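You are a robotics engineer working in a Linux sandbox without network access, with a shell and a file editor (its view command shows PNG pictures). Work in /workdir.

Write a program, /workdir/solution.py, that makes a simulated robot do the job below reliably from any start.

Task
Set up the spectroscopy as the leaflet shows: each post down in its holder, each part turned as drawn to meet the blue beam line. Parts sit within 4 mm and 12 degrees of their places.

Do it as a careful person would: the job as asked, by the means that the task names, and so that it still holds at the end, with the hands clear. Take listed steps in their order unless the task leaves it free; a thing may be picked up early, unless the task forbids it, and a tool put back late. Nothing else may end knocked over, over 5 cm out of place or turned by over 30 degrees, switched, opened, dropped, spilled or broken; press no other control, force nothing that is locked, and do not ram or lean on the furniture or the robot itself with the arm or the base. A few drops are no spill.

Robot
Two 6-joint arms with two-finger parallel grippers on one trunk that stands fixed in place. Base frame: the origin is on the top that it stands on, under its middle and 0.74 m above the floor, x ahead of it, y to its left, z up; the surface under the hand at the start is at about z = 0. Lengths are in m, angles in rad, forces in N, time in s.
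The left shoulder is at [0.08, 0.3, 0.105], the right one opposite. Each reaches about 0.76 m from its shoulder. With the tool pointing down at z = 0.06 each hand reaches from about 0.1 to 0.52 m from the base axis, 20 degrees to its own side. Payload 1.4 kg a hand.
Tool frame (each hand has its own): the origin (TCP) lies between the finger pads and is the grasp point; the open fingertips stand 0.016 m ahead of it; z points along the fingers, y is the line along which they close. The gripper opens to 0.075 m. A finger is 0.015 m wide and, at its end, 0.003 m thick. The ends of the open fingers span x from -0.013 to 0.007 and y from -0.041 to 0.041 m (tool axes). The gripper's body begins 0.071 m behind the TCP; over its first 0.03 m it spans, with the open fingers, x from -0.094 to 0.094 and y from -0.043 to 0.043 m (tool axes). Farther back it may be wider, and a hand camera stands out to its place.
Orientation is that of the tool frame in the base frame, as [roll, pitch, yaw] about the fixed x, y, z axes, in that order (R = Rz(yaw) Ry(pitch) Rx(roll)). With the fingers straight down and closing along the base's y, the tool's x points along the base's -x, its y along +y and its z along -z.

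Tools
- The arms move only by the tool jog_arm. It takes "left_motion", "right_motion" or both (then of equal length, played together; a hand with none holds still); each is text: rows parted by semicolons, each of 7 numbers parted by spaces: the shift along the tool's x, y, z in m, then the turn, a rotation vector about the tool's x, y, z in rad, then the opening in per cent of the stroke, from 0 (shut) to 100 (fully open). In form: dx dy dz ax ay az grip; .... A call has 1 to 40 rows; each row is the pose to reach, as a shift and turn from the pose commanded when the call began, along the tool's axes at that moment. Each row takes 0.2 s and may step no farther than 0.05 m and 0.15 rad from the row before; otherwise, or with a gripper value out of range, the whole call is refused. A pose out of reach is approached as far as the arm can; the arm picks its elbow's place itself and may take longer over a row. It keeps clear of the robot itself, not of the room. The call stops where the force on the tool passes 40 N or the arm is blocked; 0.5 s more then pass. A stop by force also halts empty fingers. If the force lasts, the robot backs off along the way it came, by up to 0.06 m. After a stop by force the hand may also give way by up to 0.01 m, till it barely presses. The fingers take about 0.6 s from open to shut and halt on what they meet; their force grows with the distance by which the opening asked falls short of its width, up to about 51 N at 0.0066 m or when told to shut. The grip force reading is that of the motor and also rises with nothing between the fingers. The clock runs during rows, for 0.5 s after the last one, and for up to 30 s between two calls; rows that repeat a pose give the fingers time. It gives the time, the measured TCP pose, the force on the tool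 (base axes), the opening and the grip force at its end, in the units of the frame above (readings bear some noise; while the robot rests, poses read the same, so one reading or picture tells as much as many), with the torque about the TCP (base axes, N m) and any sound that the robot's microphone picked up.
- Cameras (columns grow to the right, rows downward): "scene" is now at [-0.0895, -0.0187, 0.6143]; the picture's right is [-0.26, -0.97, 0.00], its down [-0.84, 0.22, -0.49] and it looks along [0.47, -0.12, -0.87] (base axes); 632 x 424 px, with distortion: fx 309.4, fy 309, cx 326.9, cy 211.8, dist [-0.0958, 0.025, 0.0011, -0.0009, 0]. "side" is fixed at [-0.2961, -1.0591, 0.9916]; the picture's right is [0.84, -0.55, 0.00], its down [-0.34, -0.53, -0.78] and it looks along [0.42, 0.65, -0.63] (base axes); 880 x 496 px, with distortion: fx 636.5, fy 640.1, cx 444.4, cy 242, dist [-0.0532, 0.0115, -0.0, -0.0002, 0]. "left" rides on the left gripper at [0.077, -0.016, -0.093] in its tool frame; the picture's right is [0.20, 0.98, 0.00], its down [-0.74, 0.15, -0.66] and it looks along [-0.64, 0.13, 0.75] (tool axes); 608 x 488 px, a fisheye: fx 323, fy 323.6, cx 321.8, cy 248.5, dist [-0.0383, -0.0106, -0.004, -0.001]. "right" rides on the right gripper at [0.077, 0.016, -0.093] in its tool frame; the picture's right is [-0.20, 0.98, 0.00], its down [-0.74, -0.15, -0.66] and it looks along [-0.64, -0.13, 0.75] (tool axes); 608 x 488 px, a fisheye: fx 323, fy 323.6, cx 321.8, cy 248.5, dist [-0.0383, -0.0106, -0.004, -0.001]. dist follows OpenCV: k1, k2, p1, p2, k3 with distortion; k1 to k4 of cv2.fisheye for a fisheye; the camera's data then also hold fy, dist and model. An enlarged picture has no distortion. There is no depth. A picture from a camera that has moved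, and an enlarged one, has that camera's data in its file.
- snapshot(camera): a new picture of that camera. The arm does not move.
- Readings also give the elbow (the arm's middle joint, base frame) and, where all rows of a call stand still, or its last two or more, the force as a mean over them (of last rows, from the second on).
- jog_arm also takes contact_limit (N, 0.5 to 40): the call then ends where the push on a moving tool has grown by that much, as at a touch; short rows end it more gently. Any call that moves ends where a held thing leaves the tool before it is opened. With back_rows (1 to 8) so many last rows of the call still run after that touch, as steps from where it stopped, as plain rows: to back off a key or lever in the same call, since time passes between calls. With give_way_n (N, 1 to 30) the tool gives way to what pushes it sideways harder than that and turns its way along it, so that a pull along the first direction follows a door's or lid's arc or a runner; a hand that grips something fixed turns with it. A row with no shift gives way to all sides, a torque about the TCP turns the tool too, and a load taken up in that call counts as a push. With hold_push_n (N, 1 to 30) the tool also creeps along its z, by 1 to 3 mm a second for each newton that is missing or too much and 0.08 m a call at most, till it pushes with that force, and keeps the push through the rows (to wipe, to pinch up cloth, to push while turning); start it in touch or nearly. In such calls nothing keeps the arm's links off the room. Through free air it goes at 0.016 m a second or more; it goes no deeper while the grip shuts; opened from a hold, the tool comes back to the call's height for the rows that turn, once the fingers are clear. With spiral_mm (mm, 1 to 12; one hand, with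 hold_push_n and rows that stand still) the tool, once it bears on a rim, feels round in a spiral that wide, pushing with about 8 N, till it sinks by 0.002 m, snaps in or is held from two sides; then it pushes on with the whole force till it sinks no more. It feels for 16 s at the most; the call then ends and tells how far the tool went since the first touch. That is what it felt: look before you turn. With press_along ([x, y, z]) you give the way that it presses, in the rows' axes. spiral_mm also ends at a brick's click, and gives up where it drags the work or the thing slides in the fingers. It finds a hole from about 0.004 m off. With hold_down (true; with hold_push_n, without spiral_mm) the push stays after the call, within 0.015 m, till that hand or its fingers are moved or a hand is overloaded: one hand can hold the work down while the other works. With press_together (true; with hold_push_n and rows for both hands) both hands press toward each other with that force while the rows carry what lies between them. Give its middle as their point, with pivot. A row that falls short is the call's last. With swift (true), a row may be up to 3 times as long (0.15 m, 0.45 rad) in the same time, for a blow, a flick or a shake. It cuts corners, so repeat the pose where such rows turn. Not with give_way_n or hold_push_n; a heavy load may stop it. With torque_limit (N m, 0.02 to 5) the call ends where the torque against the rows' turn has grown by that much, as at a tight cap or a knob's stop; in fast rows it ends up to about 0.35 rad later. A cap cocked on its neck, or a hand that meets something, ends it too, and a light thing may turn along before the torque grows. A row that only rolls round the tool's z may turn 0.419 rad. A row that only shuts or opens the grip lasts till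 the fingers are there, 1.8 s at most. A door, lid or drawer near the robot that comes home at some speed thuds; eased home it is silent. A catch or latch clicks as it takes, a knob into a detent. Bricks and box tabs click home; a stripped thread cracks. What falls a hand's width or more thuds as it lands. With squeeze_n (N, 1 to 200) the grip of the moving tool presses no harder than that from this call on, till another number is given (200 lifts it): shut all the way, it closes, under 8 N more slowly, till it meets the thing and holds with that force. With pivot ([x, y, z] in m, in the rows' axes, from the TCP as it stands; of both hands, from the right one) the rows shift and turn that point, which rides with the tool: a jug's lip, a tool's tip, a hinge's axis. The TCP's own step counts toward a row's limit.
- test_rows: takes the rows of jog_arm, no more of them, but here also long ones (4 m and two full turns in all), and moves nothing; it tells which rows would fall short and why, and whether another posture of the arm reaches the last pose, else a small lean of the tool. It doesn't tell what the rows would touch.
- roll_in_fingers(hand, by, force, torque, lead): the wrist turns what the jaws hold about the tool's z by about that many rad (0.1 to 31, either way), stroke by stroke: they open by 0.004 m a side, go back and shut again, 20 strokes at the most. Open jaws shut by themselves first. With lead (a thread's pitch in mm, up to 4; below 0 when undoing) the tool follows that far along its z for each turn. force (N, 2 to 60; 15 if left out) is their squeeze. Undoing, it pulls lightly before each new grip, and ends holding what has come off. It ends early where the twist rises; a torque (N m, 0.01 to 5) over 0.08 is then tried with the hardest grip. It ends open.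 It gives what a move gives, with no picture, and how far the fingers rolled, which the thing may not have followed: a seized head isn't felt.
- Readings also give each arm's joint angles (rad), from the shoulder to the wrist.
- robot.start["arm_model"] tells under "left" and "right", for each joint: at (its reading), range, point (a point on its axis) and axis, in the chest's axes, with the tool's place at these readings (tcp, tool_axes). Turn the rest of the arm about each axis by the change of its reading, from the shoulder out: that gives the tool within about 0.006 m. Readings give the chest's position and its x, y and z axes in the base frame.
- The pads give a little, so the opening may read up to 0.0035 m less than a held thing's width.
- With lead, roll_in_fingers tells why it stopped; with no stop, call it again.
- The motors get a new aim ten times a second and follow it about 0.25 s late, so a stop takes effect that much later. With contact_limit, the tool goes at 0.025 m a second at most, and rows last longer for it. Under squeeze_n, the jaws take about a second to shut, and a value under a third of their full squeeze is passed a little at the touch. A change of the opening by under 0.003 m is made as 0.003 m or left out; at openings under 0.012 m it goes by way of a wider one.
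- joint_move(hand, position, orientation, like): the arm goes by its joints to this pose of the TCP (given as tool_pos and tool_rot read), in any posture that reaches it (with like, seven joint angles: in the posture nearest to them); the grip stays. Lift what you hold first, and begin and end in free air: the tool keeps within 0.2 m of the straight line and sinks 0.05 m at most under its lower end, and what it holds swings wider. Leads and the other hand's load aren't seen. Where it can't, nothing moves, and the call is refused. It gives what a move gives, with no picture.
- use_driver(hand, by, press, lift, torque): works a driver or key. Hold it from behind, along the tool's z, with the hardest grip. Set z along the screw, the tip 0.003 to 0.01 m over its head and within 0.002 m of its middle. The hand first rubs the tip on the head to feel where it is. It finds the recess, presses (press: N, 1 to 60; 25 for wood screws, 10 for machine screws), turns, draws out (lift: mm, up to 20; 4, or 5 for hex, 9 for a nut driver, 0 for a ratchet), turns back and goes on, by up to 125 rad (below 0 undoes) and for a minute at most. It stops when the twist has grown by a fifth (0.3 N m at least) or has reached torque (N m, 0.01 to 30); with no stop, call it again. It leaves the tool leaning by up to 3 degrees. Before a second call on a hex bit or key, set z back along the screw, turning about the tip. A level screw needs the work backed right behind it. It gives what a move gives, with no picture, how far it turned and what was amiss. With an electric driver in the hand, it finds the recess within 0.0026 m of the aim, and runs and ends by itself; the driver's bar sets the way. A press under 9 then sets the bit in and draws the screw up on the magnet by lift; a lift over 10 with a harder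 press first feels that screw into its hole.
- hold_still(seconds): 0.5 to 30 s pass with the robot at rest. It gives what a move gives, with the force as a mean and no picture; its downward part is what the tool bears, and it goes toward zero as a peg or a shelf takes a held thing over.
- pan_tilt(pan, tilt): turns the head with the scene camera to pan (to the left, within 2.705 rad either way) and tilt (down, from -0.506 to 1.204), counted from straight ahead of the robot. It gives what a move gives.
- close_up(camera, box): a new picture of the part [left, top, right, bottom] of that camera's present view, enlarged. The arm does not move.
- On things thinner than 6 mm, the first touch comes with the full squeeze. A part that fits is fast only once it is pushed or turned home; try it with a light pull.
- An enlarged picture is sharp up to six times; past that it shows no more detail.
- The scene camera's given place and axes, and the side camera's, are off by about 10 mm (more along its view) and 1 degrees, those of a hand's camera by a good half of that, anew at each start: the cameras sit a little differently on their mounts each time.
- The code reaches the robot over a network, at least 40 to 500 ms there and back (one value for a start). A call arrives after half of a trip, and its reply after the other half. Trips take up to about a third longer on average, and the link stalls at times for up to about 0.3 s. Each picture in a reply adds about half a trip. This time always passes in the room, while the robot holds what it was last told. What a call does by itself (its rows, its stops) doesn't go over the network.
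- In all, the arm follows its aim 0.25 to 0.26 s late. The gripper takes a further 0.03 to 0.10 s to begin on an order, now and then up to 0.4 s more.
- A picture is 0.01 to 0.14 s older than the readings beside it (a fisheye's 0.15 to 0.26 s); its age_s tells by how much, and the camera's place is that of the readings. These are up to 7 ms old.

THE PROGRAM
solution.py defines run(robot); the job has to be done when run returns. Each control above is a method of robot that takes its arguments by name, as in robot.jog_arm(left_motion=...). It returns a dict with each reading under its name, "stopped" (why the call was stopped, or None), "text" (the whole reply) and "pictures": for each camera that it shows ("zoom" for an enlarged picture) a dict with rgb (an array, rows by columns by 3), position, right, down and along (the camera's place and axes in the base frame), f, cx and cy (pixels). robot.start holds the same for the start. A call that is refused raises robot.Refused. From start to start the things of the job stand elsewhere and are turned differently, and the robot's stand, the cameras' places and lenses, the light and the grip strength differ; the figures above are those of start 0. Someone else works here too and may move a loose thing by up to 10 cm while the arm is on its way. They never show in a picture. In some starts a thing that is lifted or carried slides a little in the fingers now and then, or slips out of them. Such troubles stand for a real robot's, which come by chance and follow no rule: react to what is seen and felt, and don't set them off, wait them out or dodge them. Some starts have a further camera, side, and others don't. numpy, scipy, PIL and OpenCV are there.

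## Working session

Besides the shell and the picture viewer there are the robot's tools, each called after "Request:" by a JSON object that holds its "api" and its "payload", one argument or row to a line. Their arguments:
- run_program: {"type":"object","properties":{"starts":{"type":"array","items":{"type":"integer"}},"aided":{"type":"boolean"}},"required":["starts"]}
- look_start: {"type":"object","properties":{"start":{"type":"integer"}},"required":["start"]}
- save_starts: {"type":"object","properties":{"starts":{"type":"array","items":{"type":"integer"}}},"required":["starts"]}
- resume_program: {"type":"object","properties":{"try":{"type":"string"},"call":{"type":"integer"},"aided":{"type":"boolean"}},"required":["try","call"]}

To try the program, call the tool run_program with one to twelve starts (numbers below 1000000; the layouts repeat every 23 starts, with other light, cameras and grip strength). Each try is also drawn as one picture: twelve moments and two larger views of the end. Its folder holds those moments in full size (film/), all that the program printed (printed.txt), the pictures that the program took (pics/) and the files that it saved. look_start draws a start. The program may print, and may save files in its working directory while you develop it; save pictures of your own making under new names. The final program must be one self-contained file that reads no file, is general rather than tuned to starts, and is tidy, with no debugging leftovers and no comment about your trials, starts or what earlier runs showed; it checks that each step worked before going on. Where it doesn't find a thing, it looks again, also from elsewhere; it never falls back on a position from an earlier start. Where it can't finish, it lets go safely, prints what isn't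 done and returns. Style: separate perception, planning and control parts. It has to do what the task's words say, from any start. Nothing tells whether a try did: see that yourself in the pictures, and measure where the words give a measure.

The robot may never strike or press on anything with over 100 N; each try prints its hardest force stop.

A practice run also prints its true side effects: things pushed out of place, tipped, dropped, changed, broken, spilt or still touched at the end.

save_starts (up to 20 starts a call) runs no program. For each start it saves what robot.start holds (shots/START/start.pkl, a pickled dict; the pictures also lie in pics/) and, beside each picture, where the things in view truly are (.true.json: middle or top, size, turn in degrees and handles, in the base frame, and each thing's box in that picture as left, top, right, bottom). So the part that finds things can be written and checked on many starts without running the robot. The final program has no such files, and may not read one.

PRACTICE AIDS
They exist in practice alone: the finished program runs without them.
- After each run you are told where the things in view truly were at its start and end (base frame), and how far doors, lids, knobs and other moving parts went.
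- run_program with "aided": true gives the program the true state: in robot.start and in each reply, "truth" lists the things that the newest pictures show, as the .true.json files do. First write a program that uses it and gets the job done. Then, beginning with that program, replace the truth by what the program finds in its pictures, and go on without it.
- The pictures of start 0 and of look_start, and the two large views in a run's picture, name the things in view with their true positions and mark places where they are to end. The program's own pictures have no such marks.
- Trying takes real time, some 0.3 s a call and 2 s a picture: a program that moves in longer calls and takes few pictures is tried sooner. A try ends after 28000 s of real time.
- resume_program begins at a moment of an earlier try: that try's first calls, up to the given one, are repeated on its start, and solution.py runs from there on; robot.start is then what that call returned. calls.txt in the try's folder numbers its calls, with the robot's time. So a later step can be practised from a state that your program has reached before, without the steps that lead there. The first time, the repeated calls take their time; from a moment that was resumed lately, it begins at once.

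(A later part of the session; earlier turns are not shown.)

```bash
cd /workdir; ls; wc -l src/*.py; cat env.sh
```

```text
built.py
dev
env.sh
pics
runs
shots
solution.py
src
src_bak10
src_bak11
src_bak7
src_bak8
src_bak9
src_old
start0
   209 src/arm.py
    87 src/body.py
   109 src/calib.py
   149 src/fit.py
   131 src/geom.py
    43 src/goals.py
   245 src/hands.py
   176 src/job.py
    71 src/kin.py
   198 src/parts.py
   308 src/plan.py
   318 src/scout.py
   102 src/search.py
   181 src/shape.py
   152 src/space.py
   175 src/view.py
   328 src/world.py
  2982 total
export PYTHONPATH=$PYTHONPATH:/workdir/dev:/workdir/src OMP_NUM_THREADS=1 OPENBLAS_NUM_THREADS=1; cd /workdir/dev
```

```bash
cd /workdir; cat src/hands.py
```

```text
from scout import *
#--
# ======================================================================
# Control: picking up and putting down
# ======================================================================

def scatter(spread_x, spread_y, count):
    """Shifts to try, the likeliest first, on a honeycomb so close that one of them finds the way in."""
    shifts = np.array([(x + y % 2 / 2, 0.8 * y, 0) for x in range(-6, 7) for y in range(-4, 5)]) * 1.8 * MM
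    return shifts[np.argsort(np.hypot(shifts[:, 0] / spread_x, shifts[:, 1] / spread_y), kind="stable")[:count]]


# For each seat: how deep it is, the height under which a part is surely in, and the shifts to try from its rim.
# Their x runs along the camera's line of sight, or along the cradle.
POST_SEAT = HOLDER_TOP - HOLDER_FLOOR, 25.5 * MM, scatter(1.5, 1, 23)
SEATS = {"cube": (5 * MM, 2.4 * MM, scatter(3.5, 1, 25)),
         "cell": (10 * MM, 4 * MM, np.outer([0, 3, -3, 0, 6, -6], X) * MM),
         "jacket": (11 * MM, 4.5 * MM, np.outer([0, 1, -1, 0, 2, -2, 1, -1, 3, -3, 4, -4], X) * MM)}


class Hands:
    def __init__(self, scout):
        self.scout, self.world, self.source = scout, scout.world, None

    def lookout(self, arm, part, grasp):
        """Joint angles near a grasp, with room to spare, from which the hand sees the part."""
        space, tool = self.scout.space(arm), part.pose @ grasp.tool
        backed, margins = arm.model.solve(np.array([tool @ pose(-Z * back) for back in (BACK, 0.06, 0.08)]))
        usable = (margins >= min(margins[0], 0.05)) & (np.abs(backed - backed[0]).max(1) < 0.6)
        options = np.array([lift(q, height) for q in backed[usable] for height in (0, 0.02, 0.04)
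                            for lift in (space.hoisted, space.raised)])
        points = apply(part.pose, part.shape.hull_points)
        merits = [arm.share_in_sight(q, points) - 0.2 * np.abs(q - backed[0]).max() for q in options]
        return options[np.argmax(ramp(space.clearance(options, arm.opening), -0.02, 0.025) * 3 + merits)]

    def spread(self, arm, opening):
        """Sets the empty fingers to an opening, somewhere where they touch nothing as they move."""
        space, widths = self.scout.space(arm), np.linspace(arm.width, opening, 5)
        if abs(arm.width - opening) > 2 * MM:
            options = np.array([arm.q] + [space.hoisted(arm.q, height) for height in (0.03, 0.06, 0.1)])
            free = np.flatnonzero(np.min([space.clearance(options, width) for width in widths], axis=0) > 8 * MM)
            if 0 not in free:
                self.scout.go(arm, options[free[0]] if len(free) else PARK)
            arm.grip(opening)

    def pick(self, arm, part, grasp, place, opening):
        """Closes the fingers on a part, steering by the hand's camera."""
        scout, planned, name = self.scout, part.pose, part.kind.name
        self.spread(arm, opening)
        scout.go(arm, self.lookout(arm, part, grasp))
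        for shift, back in ((5 * MM, BACK), (1.5 * MM, 0.0)):
            scout.inspect(arm, part, shift)
            part.pose = nearest_twin(part, planned)
            target = part.pose @ grasp.tool
            distance, angle = gap(target, planned @ grasp.tool)
            if distance > 15 * MM or angle > 0.2:
                raise Changed(f"the {name} lies differently than planned for")
            q, margins = arm.solve(np.array([target @ pose(-Z * way) for way in np.linspace(0, BACK, 4)]))
            if margins.min() < 0 or scout.space(arm, [part], place.carriers).gaps(q, opening)[0].min() < 0.5 * MM:
                raise Trouble(f"there is no room for the fingers at the {name}")
            if not arm.permits(q[::-1]):
                raise Barred(f"the arm would come too near the robot at the {name}")
            if back:
                arm.travel(scout.space(arm).route(q[-1], scout.random), 0.5)
            if not arm.reach(target @ pose(-Z * back), PAD, 3 * MM if back else 1.2 * MM, 0.25):
                arm.back_off(BACK / 2)
                raise Barred(f"the hand was held up on its way to the {name}")
        hold = inverse(arm.tool) @ part.pose
        arm.grip(0.0, squeeze_n=part.kind.squeeze)
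        trace('closed', arm, part, grasp, target)
        if abs(arm.width - grasp.width) > 5.5 * MM:
            self.let_go(arm, opening)
            part.information = belief(part.pose, 4 * MM, 0.1)[1]
            raise Trouble(f"the fingers did not close on the {name} as they should")
        arm.take(part, grasp, squared(hold, grasp))
        self.source = place

    def lift(self, arm, place):
        """Draws the held part straight up out of its place, and checks that it came along."""
        in_bore = arm.held.kind.has_post and arm.held.pose[2, 2] > 0.95
        arm.straight(shifted(arm.tool, Z * place.lift), 0.2 if in_bore else 0.3, trembling=in_bore)
        self.check_in_hand(arm, self.scout.look(arm, place.pose[:3, 3]))

    def check_in_hand(self, arm, view):
        """Measures how the part sits in the fingers, in which it may have slid."""
        arm.check_hold()
        part, tool = arm.held, arm.tool
        blockers, expected = self.world.things(but=[part]) + arm.fingers(), tool @ arm.first_hold
        closing, on_pad = tool[:3, 1], apply(tool, PAD)

        def axes_with(direction):
            aside = unit(np.cross(closing, direction))
            return np.c_[aside, closing, np.cross(aside, closing)]

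        steady = belief(expected, np.array([1.2, 0.5, 1.9]) * MM, 0.014, axes_with(on_pad - view.pose[:3, 3]))
        where = fit_pose(view, part.shape, tool @ arm.hold, [steady], blockers, 3 * MM)[0]
        score, falling = likeness(view, part.shape, where, blockers)[0], axes_with(-Z)
        trace('steady', score)
        sliding = belief(expected, np.array([3, 1, 8]) * MM, (0.03, 0.3, 0.03), falling)
        starts = [shifted(turned_about(expected, on_pad, turn(closing * angle)), falling[:, 2] * drop * MM)
                  for angle in (-0.5, -0.25, 0, 0.25, 0.5) for drop in (0, 6, 12)]
        if slid := rival_fit(view, part.shape, where, starts, sliding, blockers):
            rival_score = likeness(view, part.shape, slid[0], blockers)[0]
            sunk = pose_error(where, slid[0], part.shape.middle)[2] > 2 * MM
            if rival_score > score + (0.04 if sunk else 0.1):
                where, score, arm.first_hold = slid[0], rival_score, inverse(tool) @ slid[0]
        trace('inhand', arm, view, where, bool(slid) and where is slid[0], score)
        if score > 0.15:
            arm.hold = inverse(tool) @ where
        part.pose = tool @ arm.hold

    def watch(self, arm, place, learning=False):
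        """Looks at the held part and at where it goes."""
        view = self.scout.look(arm, place.pose[:3, 3], learning)
        self.check_in_hand(arm, view)
        if place.final or place.holder is not None:
            self.scout.check_board(arm, view)
        if place.carriers and place.final:
            carrier, height = place.carriers[0], place.pose[2, 3]
            on_carrier = inverse(carrier.pose) @ place.pose
            upright = Thing(carrier.shape, pose(carrier.pose[:3, 3], turn(Z * heading(carrier.pose))), carrier.kind)
            upright.pose[:, 3] = in_holder(self.world, holder_of(self.world, carrier), 0)[:, 3]
            upright.information = belief(upright.pose, (MM, MM, 0.5 * MM), (0.012, 0.012, 0.15))[1]
            score, _, again = refit(view, upright, self.world.things(but=[carrier]) + arm.fingers(), 0.5 * MM)
            trace('update', view, carrier, again, score, _)
            if score > SEEN:
                carrier.pose = again.pose
                place.pose = carrier.pose @ on_carrier
                place.pose[2, 3] = height

    def put(self, arm, place, opening):
        """Takes the held part to a place and lowers it into it, feeling for the way in where it stands on a rim."""
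        part, in_seat = arm.held, place.holder is not None or place.final
        depth, inside, shifts = SEATS.get(part.kind.name, POST_SEAT) if in_seat else (0.0, np.inf, np.zeros((1, 3)))

        def tool_at(height, shift=0.0):
            return shifted(place.pose, Z * height + shift) @ inverse(arm.hold)

        q, margins = arm.model.solve(np.array([tool_at(place.lift), tool_at(0)]))
        if margins.min() < 0:
            raise Changed(f"the place is out of reach with the {part.kind.name} as it is held")
        self.scout.go(arm, q[0], place.carriers)
        self.watch(arm, place, learning=True)
        sight = part.centre - (arm.tool @ arm.model.camera)[:3, 3]
        axes = turn(Z * (np.arctan2(sight[1], sight[0]) if shifts[:, 1].any() else heading(place.pose)))
        above, touches = depth + (3 * MM if in_seat else 7 * MM), []
        for shift in shifts @ axes.T:
            arm.reach(tool_at(above, shift), arm.hold[:3, 3], 5 * MM)
            self.watch(arm, place)
            if arm.reach(tool_at(above, shift), arm.hold[:3, 3], 0.6 * MM):
                lightly = place.holder is not None and arm.tool[2, 2] > -0.85
                self.lower(arm, place, inside + (MM if lightly else -5.5 * MM) if in_seat else -2.5 * MM, shift)
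                if place.holder is not None:
                    self.work_in(arm, place)
            *aside, height = (arm.tool @ arm.hold - place.pose)[:3, 3] - shift
            if in_seat and np.hypot(*aside) > 8 * MM:
                arm.straight(shifted(arm.tool, Z * (place.lift - height)))
                raise Barred(f"the hand was held up with the {part.kind.name}")
            touches.append((height, arm.tool[2, 3]))
            dropped = not part.kind.has_post and np.all(touches[-1] < np.median(touches, axis=0) - 3 * MM)
            if height < inside or dropped:
                return self.press_home(arm, place, opening, shift)
            if height > depth + 14 * MM:
                break
            above = max(depth, height - MM) + 3 * MM
        arm.straight(tool_at(place.lift))
        raise BoardInDoubt(f"the {part.kind.name} did not go in")

    def lower(self, arm, place, height, shift=0.0):
        """Aims the held part at a height over a place. Gives the height that it gets to."""
        arm.straight(shifted(place.pose, Z * height + shift) @ inverse(arm.hold), 0.15, touching=True, trembling=True)
        arm.check_hold()
        error = pose_error(arm.tool @ arm.hold, place.pose, np.zeros(3))
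        trace('down', arm, height, error)
        return error[2]

    def work_in(self, arm, place):
        """Bears straight down on a post at the mouth of its holder, for as long as it sinks.

        Merely to aim lower would push it aside, the more so the more the hand leans."""
        (depth, inside, _), last = POST_SEAT, np.inf
        for _ in range(4):
            offset = (arm.tool @ arm.hold - place.pose)[:3, 3]
            if not inside - MM < offset[2] < min(depth + 6 * MM, last - 0.5 * MM):
                break
            arm.bear_down(shifted(place.pose, offset) @ inverse(arm.hold), arm.hold[:3, 3], 3.5, 16 * MM)
            arm.check_hold()
            last = offset[2]
            trace('bear', ((arm.tool @ arm.hold - place.pose)[:3, 3] * 1e3).round(1))

    def press_home(self, arm, place, opening, shift=0.0):
        """Lowers the held part till it bears on its place, and lets go."""
        part = arm.held
        for height in np.array([-2.5, -5.5, -8.5]) * MM:
            reached = self.lower(arm, place, height, shift)
            if height + 1.5 * MM < reached < (np.inf if place.holder is None else 2 * MM):
                break
        seated = place.holder is not None or place.final
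        part.pose = place.pose
        part.information = (seated_information(part) if seated else
                            belief(part.pose, (3 * MM, 3 * MM, 0.5 * MM), 0.05)[1])
        arm.follow([arm.q], touching=True, calm=False)
        self.let_go(arm, opening)

    def swing(self, arm, place, angle, opening):
        """Turns the held part where it stands in its holder."""
        axis = place.pose[:3, 3]
        angle += wrap(heading(place.pose) - heading(arm.tool @ arm.hold) - angle)
        turns = np.linspace(0, angle, int(abs(angle) / 0.15) + 2)[1:]
        if not arm.along([turned_about(arm.tool, axis, turn(Z * a)) for a in turns], 0.6, touching=True):
            arm.check_hold()
            short = heading(arm.tool @ arm.hold) - heading(place.pose)
            place = Place(turned_about(place.pose, axis, turn(Z * short)), holder=place.holder)
        self.press_home(arm, place, opening)

    def let_go(self, arm, opening):
        arm.release()
        arm.grip(opening)
        arm.back_off(BACK)

    def carry_out(self, part, transfer):
        """Makes one transfer and looks at what came of it."""
        arm, riders = transfer.arm, self.world.riders(part)
        opening = min(transfer.openings[1], transfer.grasp.width + 12 * MM)
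        if arm.held is None:
            self.pick(arm, part, transfer.grasp, transfer.source, transfer.openings[0])
            if transfer.swing is None:
                self.lift(arm, transfer.source)
        if transfer.swing is None:
            self.put(arm, transfer.target, opening)
        else:
            before = part.pose
            self.swing(arm, transfer.target, transfer.swing, opening)
            for rider in riders:
                rider.pose = part.pose @ inverse(before) @ rider.pose
        self.scout.inspect(arm, part, 1.5 * MM)
        if transfer.target.final and misfit(part, transfer.target.pose) > 0.9:
            self.scout.find_near(part)


def squared(hold, grasp):
    """A part's pose in the tool frame, once the closing fingers have centred and aligned it."""
    pad = apply(hold @ grasp.tool, PAD)
    hold = turned_about(hold, pad, turn_between((hold @ grasp.tool)[:3, 1], Y))
    return shifted(hold, -Y * pad[1])
```

```bash
cd /workdir; cat src/arm.py
```

```text
from calib import *
#--
# ======================================================================
# Control: one arm
# ======================================================================

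# Friction makes each joint trail its command by about TRAIL. A tremor that dies away cancels that.
TRAIL = np.array([4.5, 11, 7, 8, 7, 7]) * 1e-3
STIFFNESS = np.array([80, 80, 80, 10, 10, 10])
TREMOR = np.array([2.2, -1.8, 1.4, -1.1, 0.8, -0.5, 0])
TREMOR_SIGNS = np.array([(1, 1, a, b, c, 1) for a in SIGNS for b in SIGNS for c in SIGNS])


class Arm:
    """Moves an arm by joint angles. Its aim is where it would come to rest, if nothing held it."""

    def __init__(self, robot, side):
        self.robot, self.side = robot, side
        self.chain = Chain(robot.start["arm_model"][side], np.array(robot.start["chest position"]))
        self.model = ArmModel(self.chain, 1 if side == "left" else -1)
        self.correction, self.opening = np.eye(4), STROKE
        self.held = self.grasp = self.hold = self.first_hold = self.hold_width = None
        self.lens = View(robot.start["pictures"][side])
        self.read(robot.start)
        self.aim, self.lead = self.q, np.zeros(6)

    def read(self, reply):
        """Takes in a reply. Its tool pose tells the joint angles more finely than their own readings."""
        rounded = np.array(reply[self.side + "_joint angles"])[self.chain.used]
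        rotation = Rotation.from_euler("xyz", reply[self.side + "_tool_rot"]).as_matrix()
        fine = self.chain.solve(pose(reply[self.side + "_tool_pos"], rotation))[0]
        self.q = fine if np.abs(fine - rounded).max() < 0.03 else rounded
        self.width, self.stopped = reply[self.side + "_width"], reply.get("stopped")

    @property
    def tool(self):
        """True pose of the fingers."""
        return self.correction @ self.model.tool(self.q)

    def solve(self, tools):
        return self.model.solve(inverse(self.correction) @ tools)

    def balls(self, q=None):
        """Balls that cover the arm and its hand, as it stands or at other joint angles."""
        q = self.q if q is None else q
        hand = moved_balls(self.model.tool(q), hand_balls(self.width, self.model.sign))
        return np.r_[arm_balls(self.chain, q), hand[hand[:, 3] > 0]]

    def look(self):
        """A new picture from the hand."""
        view = View(self.robot.snapshot(camera=self.side)["pictures"][self.side])
        view.pose = self.tool @ self.model.camera
        return view

    def fingers(self, tool=None, width=None):
        tool, width = self.tool if tool is None else tool, width or self.width
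        return [Thing(FINGERS[sign], tool @ pose(Y * sign * width / 2), halo=1.2 * MM) for sign in SIGNS]

    def share_in_sight(self, q, points):
        """The share of the points that the hand's camera would see from other joint angles."""
        tool = self.model.tool(q)
        self.lens.pose = tool @ self.model.camera
        return 1 - hidden(self.lens, points, self.fingers(tool, self.opening)).mean()

    def motion(self, path, opening):
        """The argument that gives the robot a path of joint angles as rows."""
        rows = inverse(self.chain.forward(self.aim + self.lead)) @ self.chain.forward(path)
        texts, turned = [], np.zeros(3)
        for row in rows:
            short = turn_vector(row)
            turned = min((short, short - 2 * np.pi * unit(short)), key=lambda way: np.linalg.norm(way - turned))
            texts.append(" ".join(f"{value:.5f}" for value in (*row[:3, 3], *turned, 100 * opening / STROKE)))
        return {self.side + "_motion": ";".join(texts)}

    def permits(self, path, opening=None):
        """Whether the robot itself finds a path in reach and clear of its body."""
        path = path[np.linspace(0, len(path) - 1, min(len(path), 40)).round().astype(int)]
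        try:
            reply = self.robot.test_rows(**self.motion(path, self.opening if opening is None else opening))
        except self.robot.Refused:
            return True
        trace('permits', reply["text"])
        return "fall short" not in reply["text"]

    def send(self, aims, leads, **options):
        """Commands joint angles, each with its lead. Tells whether all of them were run."""
        for first in range(0, len(aims), 30):
            some_aims, some_leads = aims[first:first + 30], leads[first:first + 30]
            try:
                reply = self.robot.jog_arm(**self.motion(some_aims + some_leads, self.opening), **options)
            except self.robot.Refused as refusal:
                raise Barred(f"a move was refused: {refusal}") from None
            self.read(reply)
            trace('move', self, some_aims, some_leads, reply)
            self.aim, self.lead = some_aims[-1], some_leads[-1]
            if reply["stopped"] or "out of reach" in reply["text"]:
                self.aim, self.lead = self.q, np.zeros(6)
                return False
        return True

    def follow(self, path, touching=False, trembling=False, calm=True):
        """Runs through joint angles, and calms the joints' friction at the end.

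        Unless the hand is touching something, the next move counts from where this one got to."""
        sways = self.chain.forward(path[-1] + TRAIL * TREMOR_SIGNS) - self.chain.forward(path[-1])
        tremor = TRAIL * TREMOR_SIGNS[np.linalg.norm(sways[:, :3] @ (0, 0, 0.04, 1), axis=1).argmin()]
        leads = [self.lead]
        for step in np.diff(np.r_[[self.aim], path], axis=0):
            leads.append(np.sign(step) * TRAIL + (leads[-1] - np.sign(step) * TRAIL) * np.exp(-np.abs(step) / 0.003))
        leads = 1.8 * np.outer((-1) ** np.arange(len(path), 0, -1), tremor) if trembling else np.array(leads[1:])
        if calm:
            ending = TREMOR[2 * trembling:]
            path, leads = np.r_[path, [path[-1]] * len(ending)], np.r_[leads, np.outer(ending, tremor)]
        done = self.send(np.array(path), leads)
        if not touching:
            self.aim = self.q
        return done

    def paced(self, corners, pace):
        """Rows along straight lines through joint angles, easing in and out; pace 1 is the fastest."""
        corners = np.r_[[self.aim], corners]
        fine = np.concatenate([np.linspace(a, b, 10, endpoint=False) for a, b in zip(corners, corners[1:])]
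                              + [corners[-1:]])
        tools = self.chain.forward(fine)
        effort = np.max([np.linalg.norm(np.diff(tools[:, :3, 3], axis=0), axis=1) / 0.034,
                         np.linalg.norm(np.diff(tools[:, :3, :3], axis=0), axis=(1, 2)) / (0.105 * np.sqrt(2)),
                         np.abs(np.diff(fine, axis=0)).max(1) / 0.105], axis=0) / pace
        length = np.r_[0, np.cumsum(effort + 1e-9)]
        steps = np.r_[0.5, np.ones(max(int(np.ceil(length[-1] - 1)), 0)), 0.5] if length[-1] > 0.5 else np.ones(1)
        marks = np.cumsum(steps) * length[-1] / steps.sum()
        return np.transpose([np.interp(marks, length, angles) for angles in fine.T])

    def travel(self, corners, pace=1.0, **manner):
        return self.follow(self.paced(corners, pace), **manner)

    def along(self, tools, pace=0.3, **manner):
        """Moves the fingers through poses."""
        corners, margins = self.solve(np.array(tools))
        if margins.min() < -0.01 or np.abs(np.diff(np.r_[[self.aim], corners], axis=0)).max() > 1.0:
            raise Barred("the arm can't follow the line")
        return self.travel(corners, pace, **manner)

    def straight(self, target, pace=0.3, **manner):
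        start = self.correction @ self.model.tool(self.aim)
        return self.along([blend(start, target, share) for share in np.linspace(0, 1, 6)[1:]], pace, **manner)

    def reach(self, target, point, tolerance, pace=0.3):
        """Takes the fingers to a pose and corrects it, till a point that rides with them is where it should be.

        Corrections that don't help are taken back, as something is in the way. Tells whether it came near."""
        corrections, misses = np.zeros(6), []
        for _ in range(4):
            if not self.straight(target, pace, touching=True):
                return False
            error = pose_error(self.tool, target, point)
            misses.append(error[:3])
            if np.linalg.norm(misses[0]) > 14 * MM or np.linalg.norm(np.sum(misses[1:], axis=0)) > 6 * MM:
                self.aim = self.aim + corrections
                break
            corrections, self.aim = corrections + self.aim - self.q, self.q
            if np.linalg.norm(error[:3] * (1, 1, 0.6)) < tolerance and np.linalg.norm(error[3:]) < 20 * tolerance:
                break
        return np.linalg.norm(misses[-1]) < max(4 * MM, 2 * tolerance)

    def bear_down(self, tool, point, force, most):
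        """From a pose in touch, presses a point that rides with the fingers straight down, with no push to the side.

        The force is lessened where the arm is so soft that the point, if free, would sink by more than the most."""
        q = self.solve(tool)[0]
        levers = (self.chain.forward(q + 1e-4 * np.eye(6)) - self.chain.forward(q))[:, 2] @ np.r_[point, 1] / 1e-4
        force = min(force, most / (levers ** 2 / STIFFNESS).sum())
        self.travel([q - force * levers / STIFFNESS], 0.15, touching=True, trembling=True)

    def grip(self, opening, **options):
        """Opens or shuts the fingers, and waits till they have stopped."""
        self.opening = float(np.clip(opening, 0, STROKE))
        self.send(np.array([self.aim] * 2), np.array([self.lead] * 2), **options)
        for _ in range(5):
            width = self.width
            if opening > 0 and abs(width - self.opening) < 2 * MM:
                break
            self.send(self.aim[None], self.lead[None])
            if abs(self.width - width) < 0.4 * MM:
                break

    def back_off(self, distance):
        """Draws the fingers back along their length, as far as the arm can."""
        tools = np.array([self.tool @ pose(-Z * distance * share) for share in np.linspace(0.2, 1, 5)])
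        limits = self.chain.limits
        self.travel(np.clip(self.solve(tools)[0], limits[:, 0] + 0.02, limits[:, 1] - 0.02), 0.3)

    def take(self, part, grasp, hold):
        """Notes that the fingers hold a part, whose pose in the tool frame is given."""
        self.held, self.grasp, self.hold_width, part.held = part, grasp, self.width, True
        self.hold = self.first_hold = hold

    def release(self):
        if self.held:
            self.held.held, self.held = False, None

    def check_hold(self):
        """Raises Lost if the fingers have closed on nothing."""
        part = self.held
        if part and self.stopped:
            self.grip(0.0)
        if part and self.width < min(self.hold_width - 6 * MM, 0.5 * self.hold_width):
            part.pose = self.tool @ self.hold
            self.release()
            raise Lost(part, "slipped out of the fingers")
```

```bash
cd /workdir; cat src/job.py; cat src/goals.py
```

```text
from hands import *
#--
# ======================================================================
# The job
# ======================================================================

TRIES_PER_STEP = 16
EASY, HARD = 13.0, 26.0


def distance_to(points, point):
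    """Distance from a point to the nearest of the points, seen from above."""
    return np.linalg.norm((np.array(points) - point)[:, :2], axis=1).min()


class Job:
    def __init__(self, robot):
        self.scout = Scout(robot)
        self.world, self.arms, self.hands = self.scout.world, self.scout.arms, Hands(self.scout)
        self.accepted, self.awkward, self.shunned, self.tries = set(), set(), [], dict.fromkeys(STEPS, 0)

    def is_done(self, name):
        """Whether a step is met. Once it was, or after many tries, the task's own limits are enough."""
        lenient = name in self.accepted or self.tries[name] > TRIES_PER_STEP // 3
        return part_of(self.world, name, 1.5 if lenient else 1.0) is not None

    def planner(self, part, ignored=()):
        shunned = [entry for kind, *entry in self.shunned if kind is part.kind]
        grasps = grasps_of(part.kind, MANY_DIRECTIONS if part.kind in self.awkward else FEW_DIRECTIONS)
        return Planner(self.world, self.arms, self.scout.space, part, grasps, shunned, ignored)

    def spare_parts(self, name):
        """The parts that no other step has taken."""
        taken = [part_of(self.world, other, 1.5) for other in STEPS if other != name]
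        return [part for part in self.world.parts if part not in taken]

    def plan(self, name):
        """The cost of a step, the part to take for it, and that part's transfers.

        A kind of part that proves awkward is given a finer choice of grasps from then on."""
        parts = [part for part in self.spare_parts(name) if part.kind is STEPS[name][0]]
        goals, best = goals_of(self.world, name), (np.inf, None, [])
        planners = [self.planner(part) for part in [part for part in parts if part.held] or parts]
        for thorough, planner in [(thorough, planner) for thorough in (False, True) for planner in planners]:
            if not thorough or best[0] > EASY:
                cost, transfers = planner.plan(goals, thorough)
                best = min(best, (cost, planner.part, transfers), key=lambda plan: plan[0])
        trace('plan', name, best)
        if best[0] > HARD and parts and STEPS[name][0] not in self.awkward:
            self.awkward.add(STEPS[name][0])
            return self.plan(name)
        return best

    def plan_aside(self, part, points):
        """A plan for leaving a part somewhere else, well away from the points."""
        planner = self.planner(part)
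        places = [place for place in planner.spare_places() if distance_to(points, place.pose[:3, 3]) > 0.15]
        transfers = planner.leave(places)
        return sum(transfer.cost for transfer in transfers) if transfers else np.inf, part, transfers

    def plan_room(self, name):
        """A plan for moving aside a part that is in the way of a step, a loose one if that will do."""
        spare, goals = self.spare_parts(name), goals_of(self.world, name)
        for others in (spare, self.world.parts):
            for part in (part for part in spare if part.kind is STEPS[name][0]):
                ends = [part.centre, goals[0].pose[:3, 3]]
                near = sorted((other for other in others if other is not part and other not in goals[0].carriers
                               and distance_to(ends, other.centre) < 0.14),
                              key=lambda other: distance_to(ends, other.centre))[:4]
                for group in [[other] for other in near] + [near[:count] for count in range(2, len(near) + 1)]:
                    for other in group if self.planner(part, group).plan(goals, True)[1] else ():
                        if (plan := self.plan_aside(other, ends))[2]:
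                            trace('plan', 'room for ' + name, plan)
                            return plan
        return np.inf, None, []

    def forestall(self):
        """Moves aside, while there is room, any part that those set up before it would hem in."""
        world, seats = self.world, [holder.centre for holder in self.world.holders]
        for part in [part for part in world.parts if distance_to(seats, part.centre) < 0.14]:
            last = max(number for number, step in enumerate(STEPS.values()) if step[0] is part.kind)
            world.foreseen = [Thing(kind.shape, goals_of(world, name)[0].pose)
                              for name, (kind, _, _) in list(STEPS.items())[:last] if kind.has_post]
            later, world.foreseen = self.planner(part).cost_of_picking(), []
            if later > 7 and part in world.parts:
                cost, _, transfers = self.plan_aside(part, seats)
                trace('plan', 'early %s, later %.1f, now' % (part.kind.name, later), (cost, part, transfers))
                if later > cost + 3:
                    self.attempt(part, transfers[0])
                    self.set_down()

    def attempt(self, part, transfer):
        """Makes a transfer, and puts right what is known of the table if it fails."""
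        try:
            self.hands.carry_out(part, transfer)
        except Trouble as trouble:
            print(trouble)
            arm = transfer.arm
            tool = transfer.target.pose @ inverse(arm.hold) if arm.held else part.pose @ transfer.grasp.tool
            self.shunned.append((part.kind, arm, tool, trouble.cost))
            if isinstance(trouble, Lost):
                self.scout.find_again(trouble.part)
            if isinstance(trouble, BoardInDoubt):
                self.scout.find_board_again()

    def set_down(self):
        """Frees the hands: what they hold goes back to where it came from, or to any free place."""
        for arm in self.arms:
            for _ in range(5):
                if arm.held:
                    planner, source = self.planner(arm.held), self.hands.source
                    blindly = Transfer(arm, arm.grasp, None, source, [arm.hold_width + 10 * MM] * 2)
                    self.attempt(arm.held, (planner.leave([source] + planner.spare_places()) or [blindly])[0])

    def do_step(self, name, limit):
        """Works at a step for as long as there is a plan for it that costs less than the limit."""
        failures, self.scout.board_confirmed = 0, False
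        while not self.is_done(name) and goals_of(self.world, name) and self.tries[name] < TRIES_PER_STEP:
            cost, part, transfers = self.plan(name)
            holding = any(arm.held for arm in self.arms)
            if not transfers and not holding and limit == np.inf:
                cost, part, transfers = self.plan_room(name)
            if not holding and not cost < limit:
                break
            self.tries[name] += 1
            if transfers:
                self.attempt(part, transfers[0])
            failures = failures + 1 if any(arm.held for arm in self.arms) else 0
            if failures > 3 or not transfers or part.kind is not STEPS[name][0]:
                self.set_down()
        self.set_down()
        if self.is_done(name):
            self.accepted.add(name)

    def do_stage(self, names):
        """Does the steps of one of the leaflet's pictures. A hard one waits till the others have made room."""
        for limit, doubting in ((EASY + 6, False), (100.0, True), (np.inf, False), (np.inf, True), (np.inf, False)):
            for name in names:
                try:
                    self.do_step(name, limit)
                    if doubting and not self.is_done(name) and goals_of(self.world, name):
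                        self.scout.look_again([part for part in self.spare_parts(name) if part.kind is STEPS[name][0]],
                                              limit == np.inf)
                        self.do_step(name, limit)
                except Trouble as trouble:
                    print(trouble)
                    self.tries[name] += 1

    def run(self):
        self.scout.survey()
        self.forestall()
        for _ in range(3):
            for names in STAGES:
                self.do_stage(names)
            self.scout.review()
            if all(map(self.is_done, STEPS)):
                break

    def finish(self):
        """Lets go of everything and takes the hands clear."""
        if self.world.plate:
            self.set_down()
        for arm in self.arms:
            self.scout.park(arm)


def run(robot):
    job = Job(robot)
    for phase in (job.run, job.finish):
        try:
            phase()
        except Exception as error:
            trace('error')
            print(f"Could not go on: {error}")
    undone = [name for name in STEPS if job.world.plate is None or not job.is_done(name)]
    print("Not done: " + ", ".join(undone) if undone else "All parts are set up.")
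from plan import *
#--
# ======================================================================
# Planning, part 3: what the leaflet asks for
# ======================================================================

def nearest_twin(part, wanted):
    """Among the poses that look the same as a part's, the one nearest to a wanted pose."""
    where = min((part.pose @ twin for twin in part.kind.symmetries), key=lambda p: gap(p, wanted)[1])
    if part.kind.name == "cell":
        roll = turn_vector(inverse(where) @ wanted)[0]
        where = where @ turned_about(np.eye(4), part.shape.middle, turn(X * roll))
    return where


def misfit(part, goal):
    """How far a part is from a goal, as a share of what is aimed at, which is well inside the task's limits."""
    error = pose_error(nearest_twin(part, goal), goal, part.shape.middle)
    return max(np.linalg.norm(error[:2]) / (3 * MM), error[2] / (3 * MM), -error[2] / (6 * MM),
               np.linalg.norm(error[3:]) / 0.1)


def goals_of(world, name):
    """The places that meet a step of the leaflet; none, while the part that bears them is not set up."""
    kind, seat, degrees = STEPS[name]
    if kind.has_post:
        number = int(np.argmin(np.linalg.norm(HOLDERS - np.array(seat) * MM, axis=1)))
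        return [Place(in_holder(world, number, np.radians(degrees)) @ twin, holder=number, final=True)
                for twin in kind.symmetries]
    carriers = [part_of(world, other, 2.0) for other in seat[1:]]
    if not all(carriers):
        return []
    period = 2 * np.pi / carriers[0].kind.fold
    drawn = heading(world.board) + np.radians(degrees) - heading(carriers[0].pose)
    where = carriers[0].pose @ pose(Z * seat[0] * MM, turn(Z * period * round(drawn / period)))
    where[2, 3] = HOLDER_FLOOR + seat[0] * MM
    return [Place(where @ twin, carriers=carriers, final=True) for twin in kind.symmetries]


def part_of(world, name, tolerance):
    """The part that meets a step of the leaflet, or None."""
    return next((part for goal in goals_of(world, name)[:1] for part in world.parts
                 if part.kind is STEPS[name][0] and not part.held and misfit(part, goal.pose) < tolerance), None)
```

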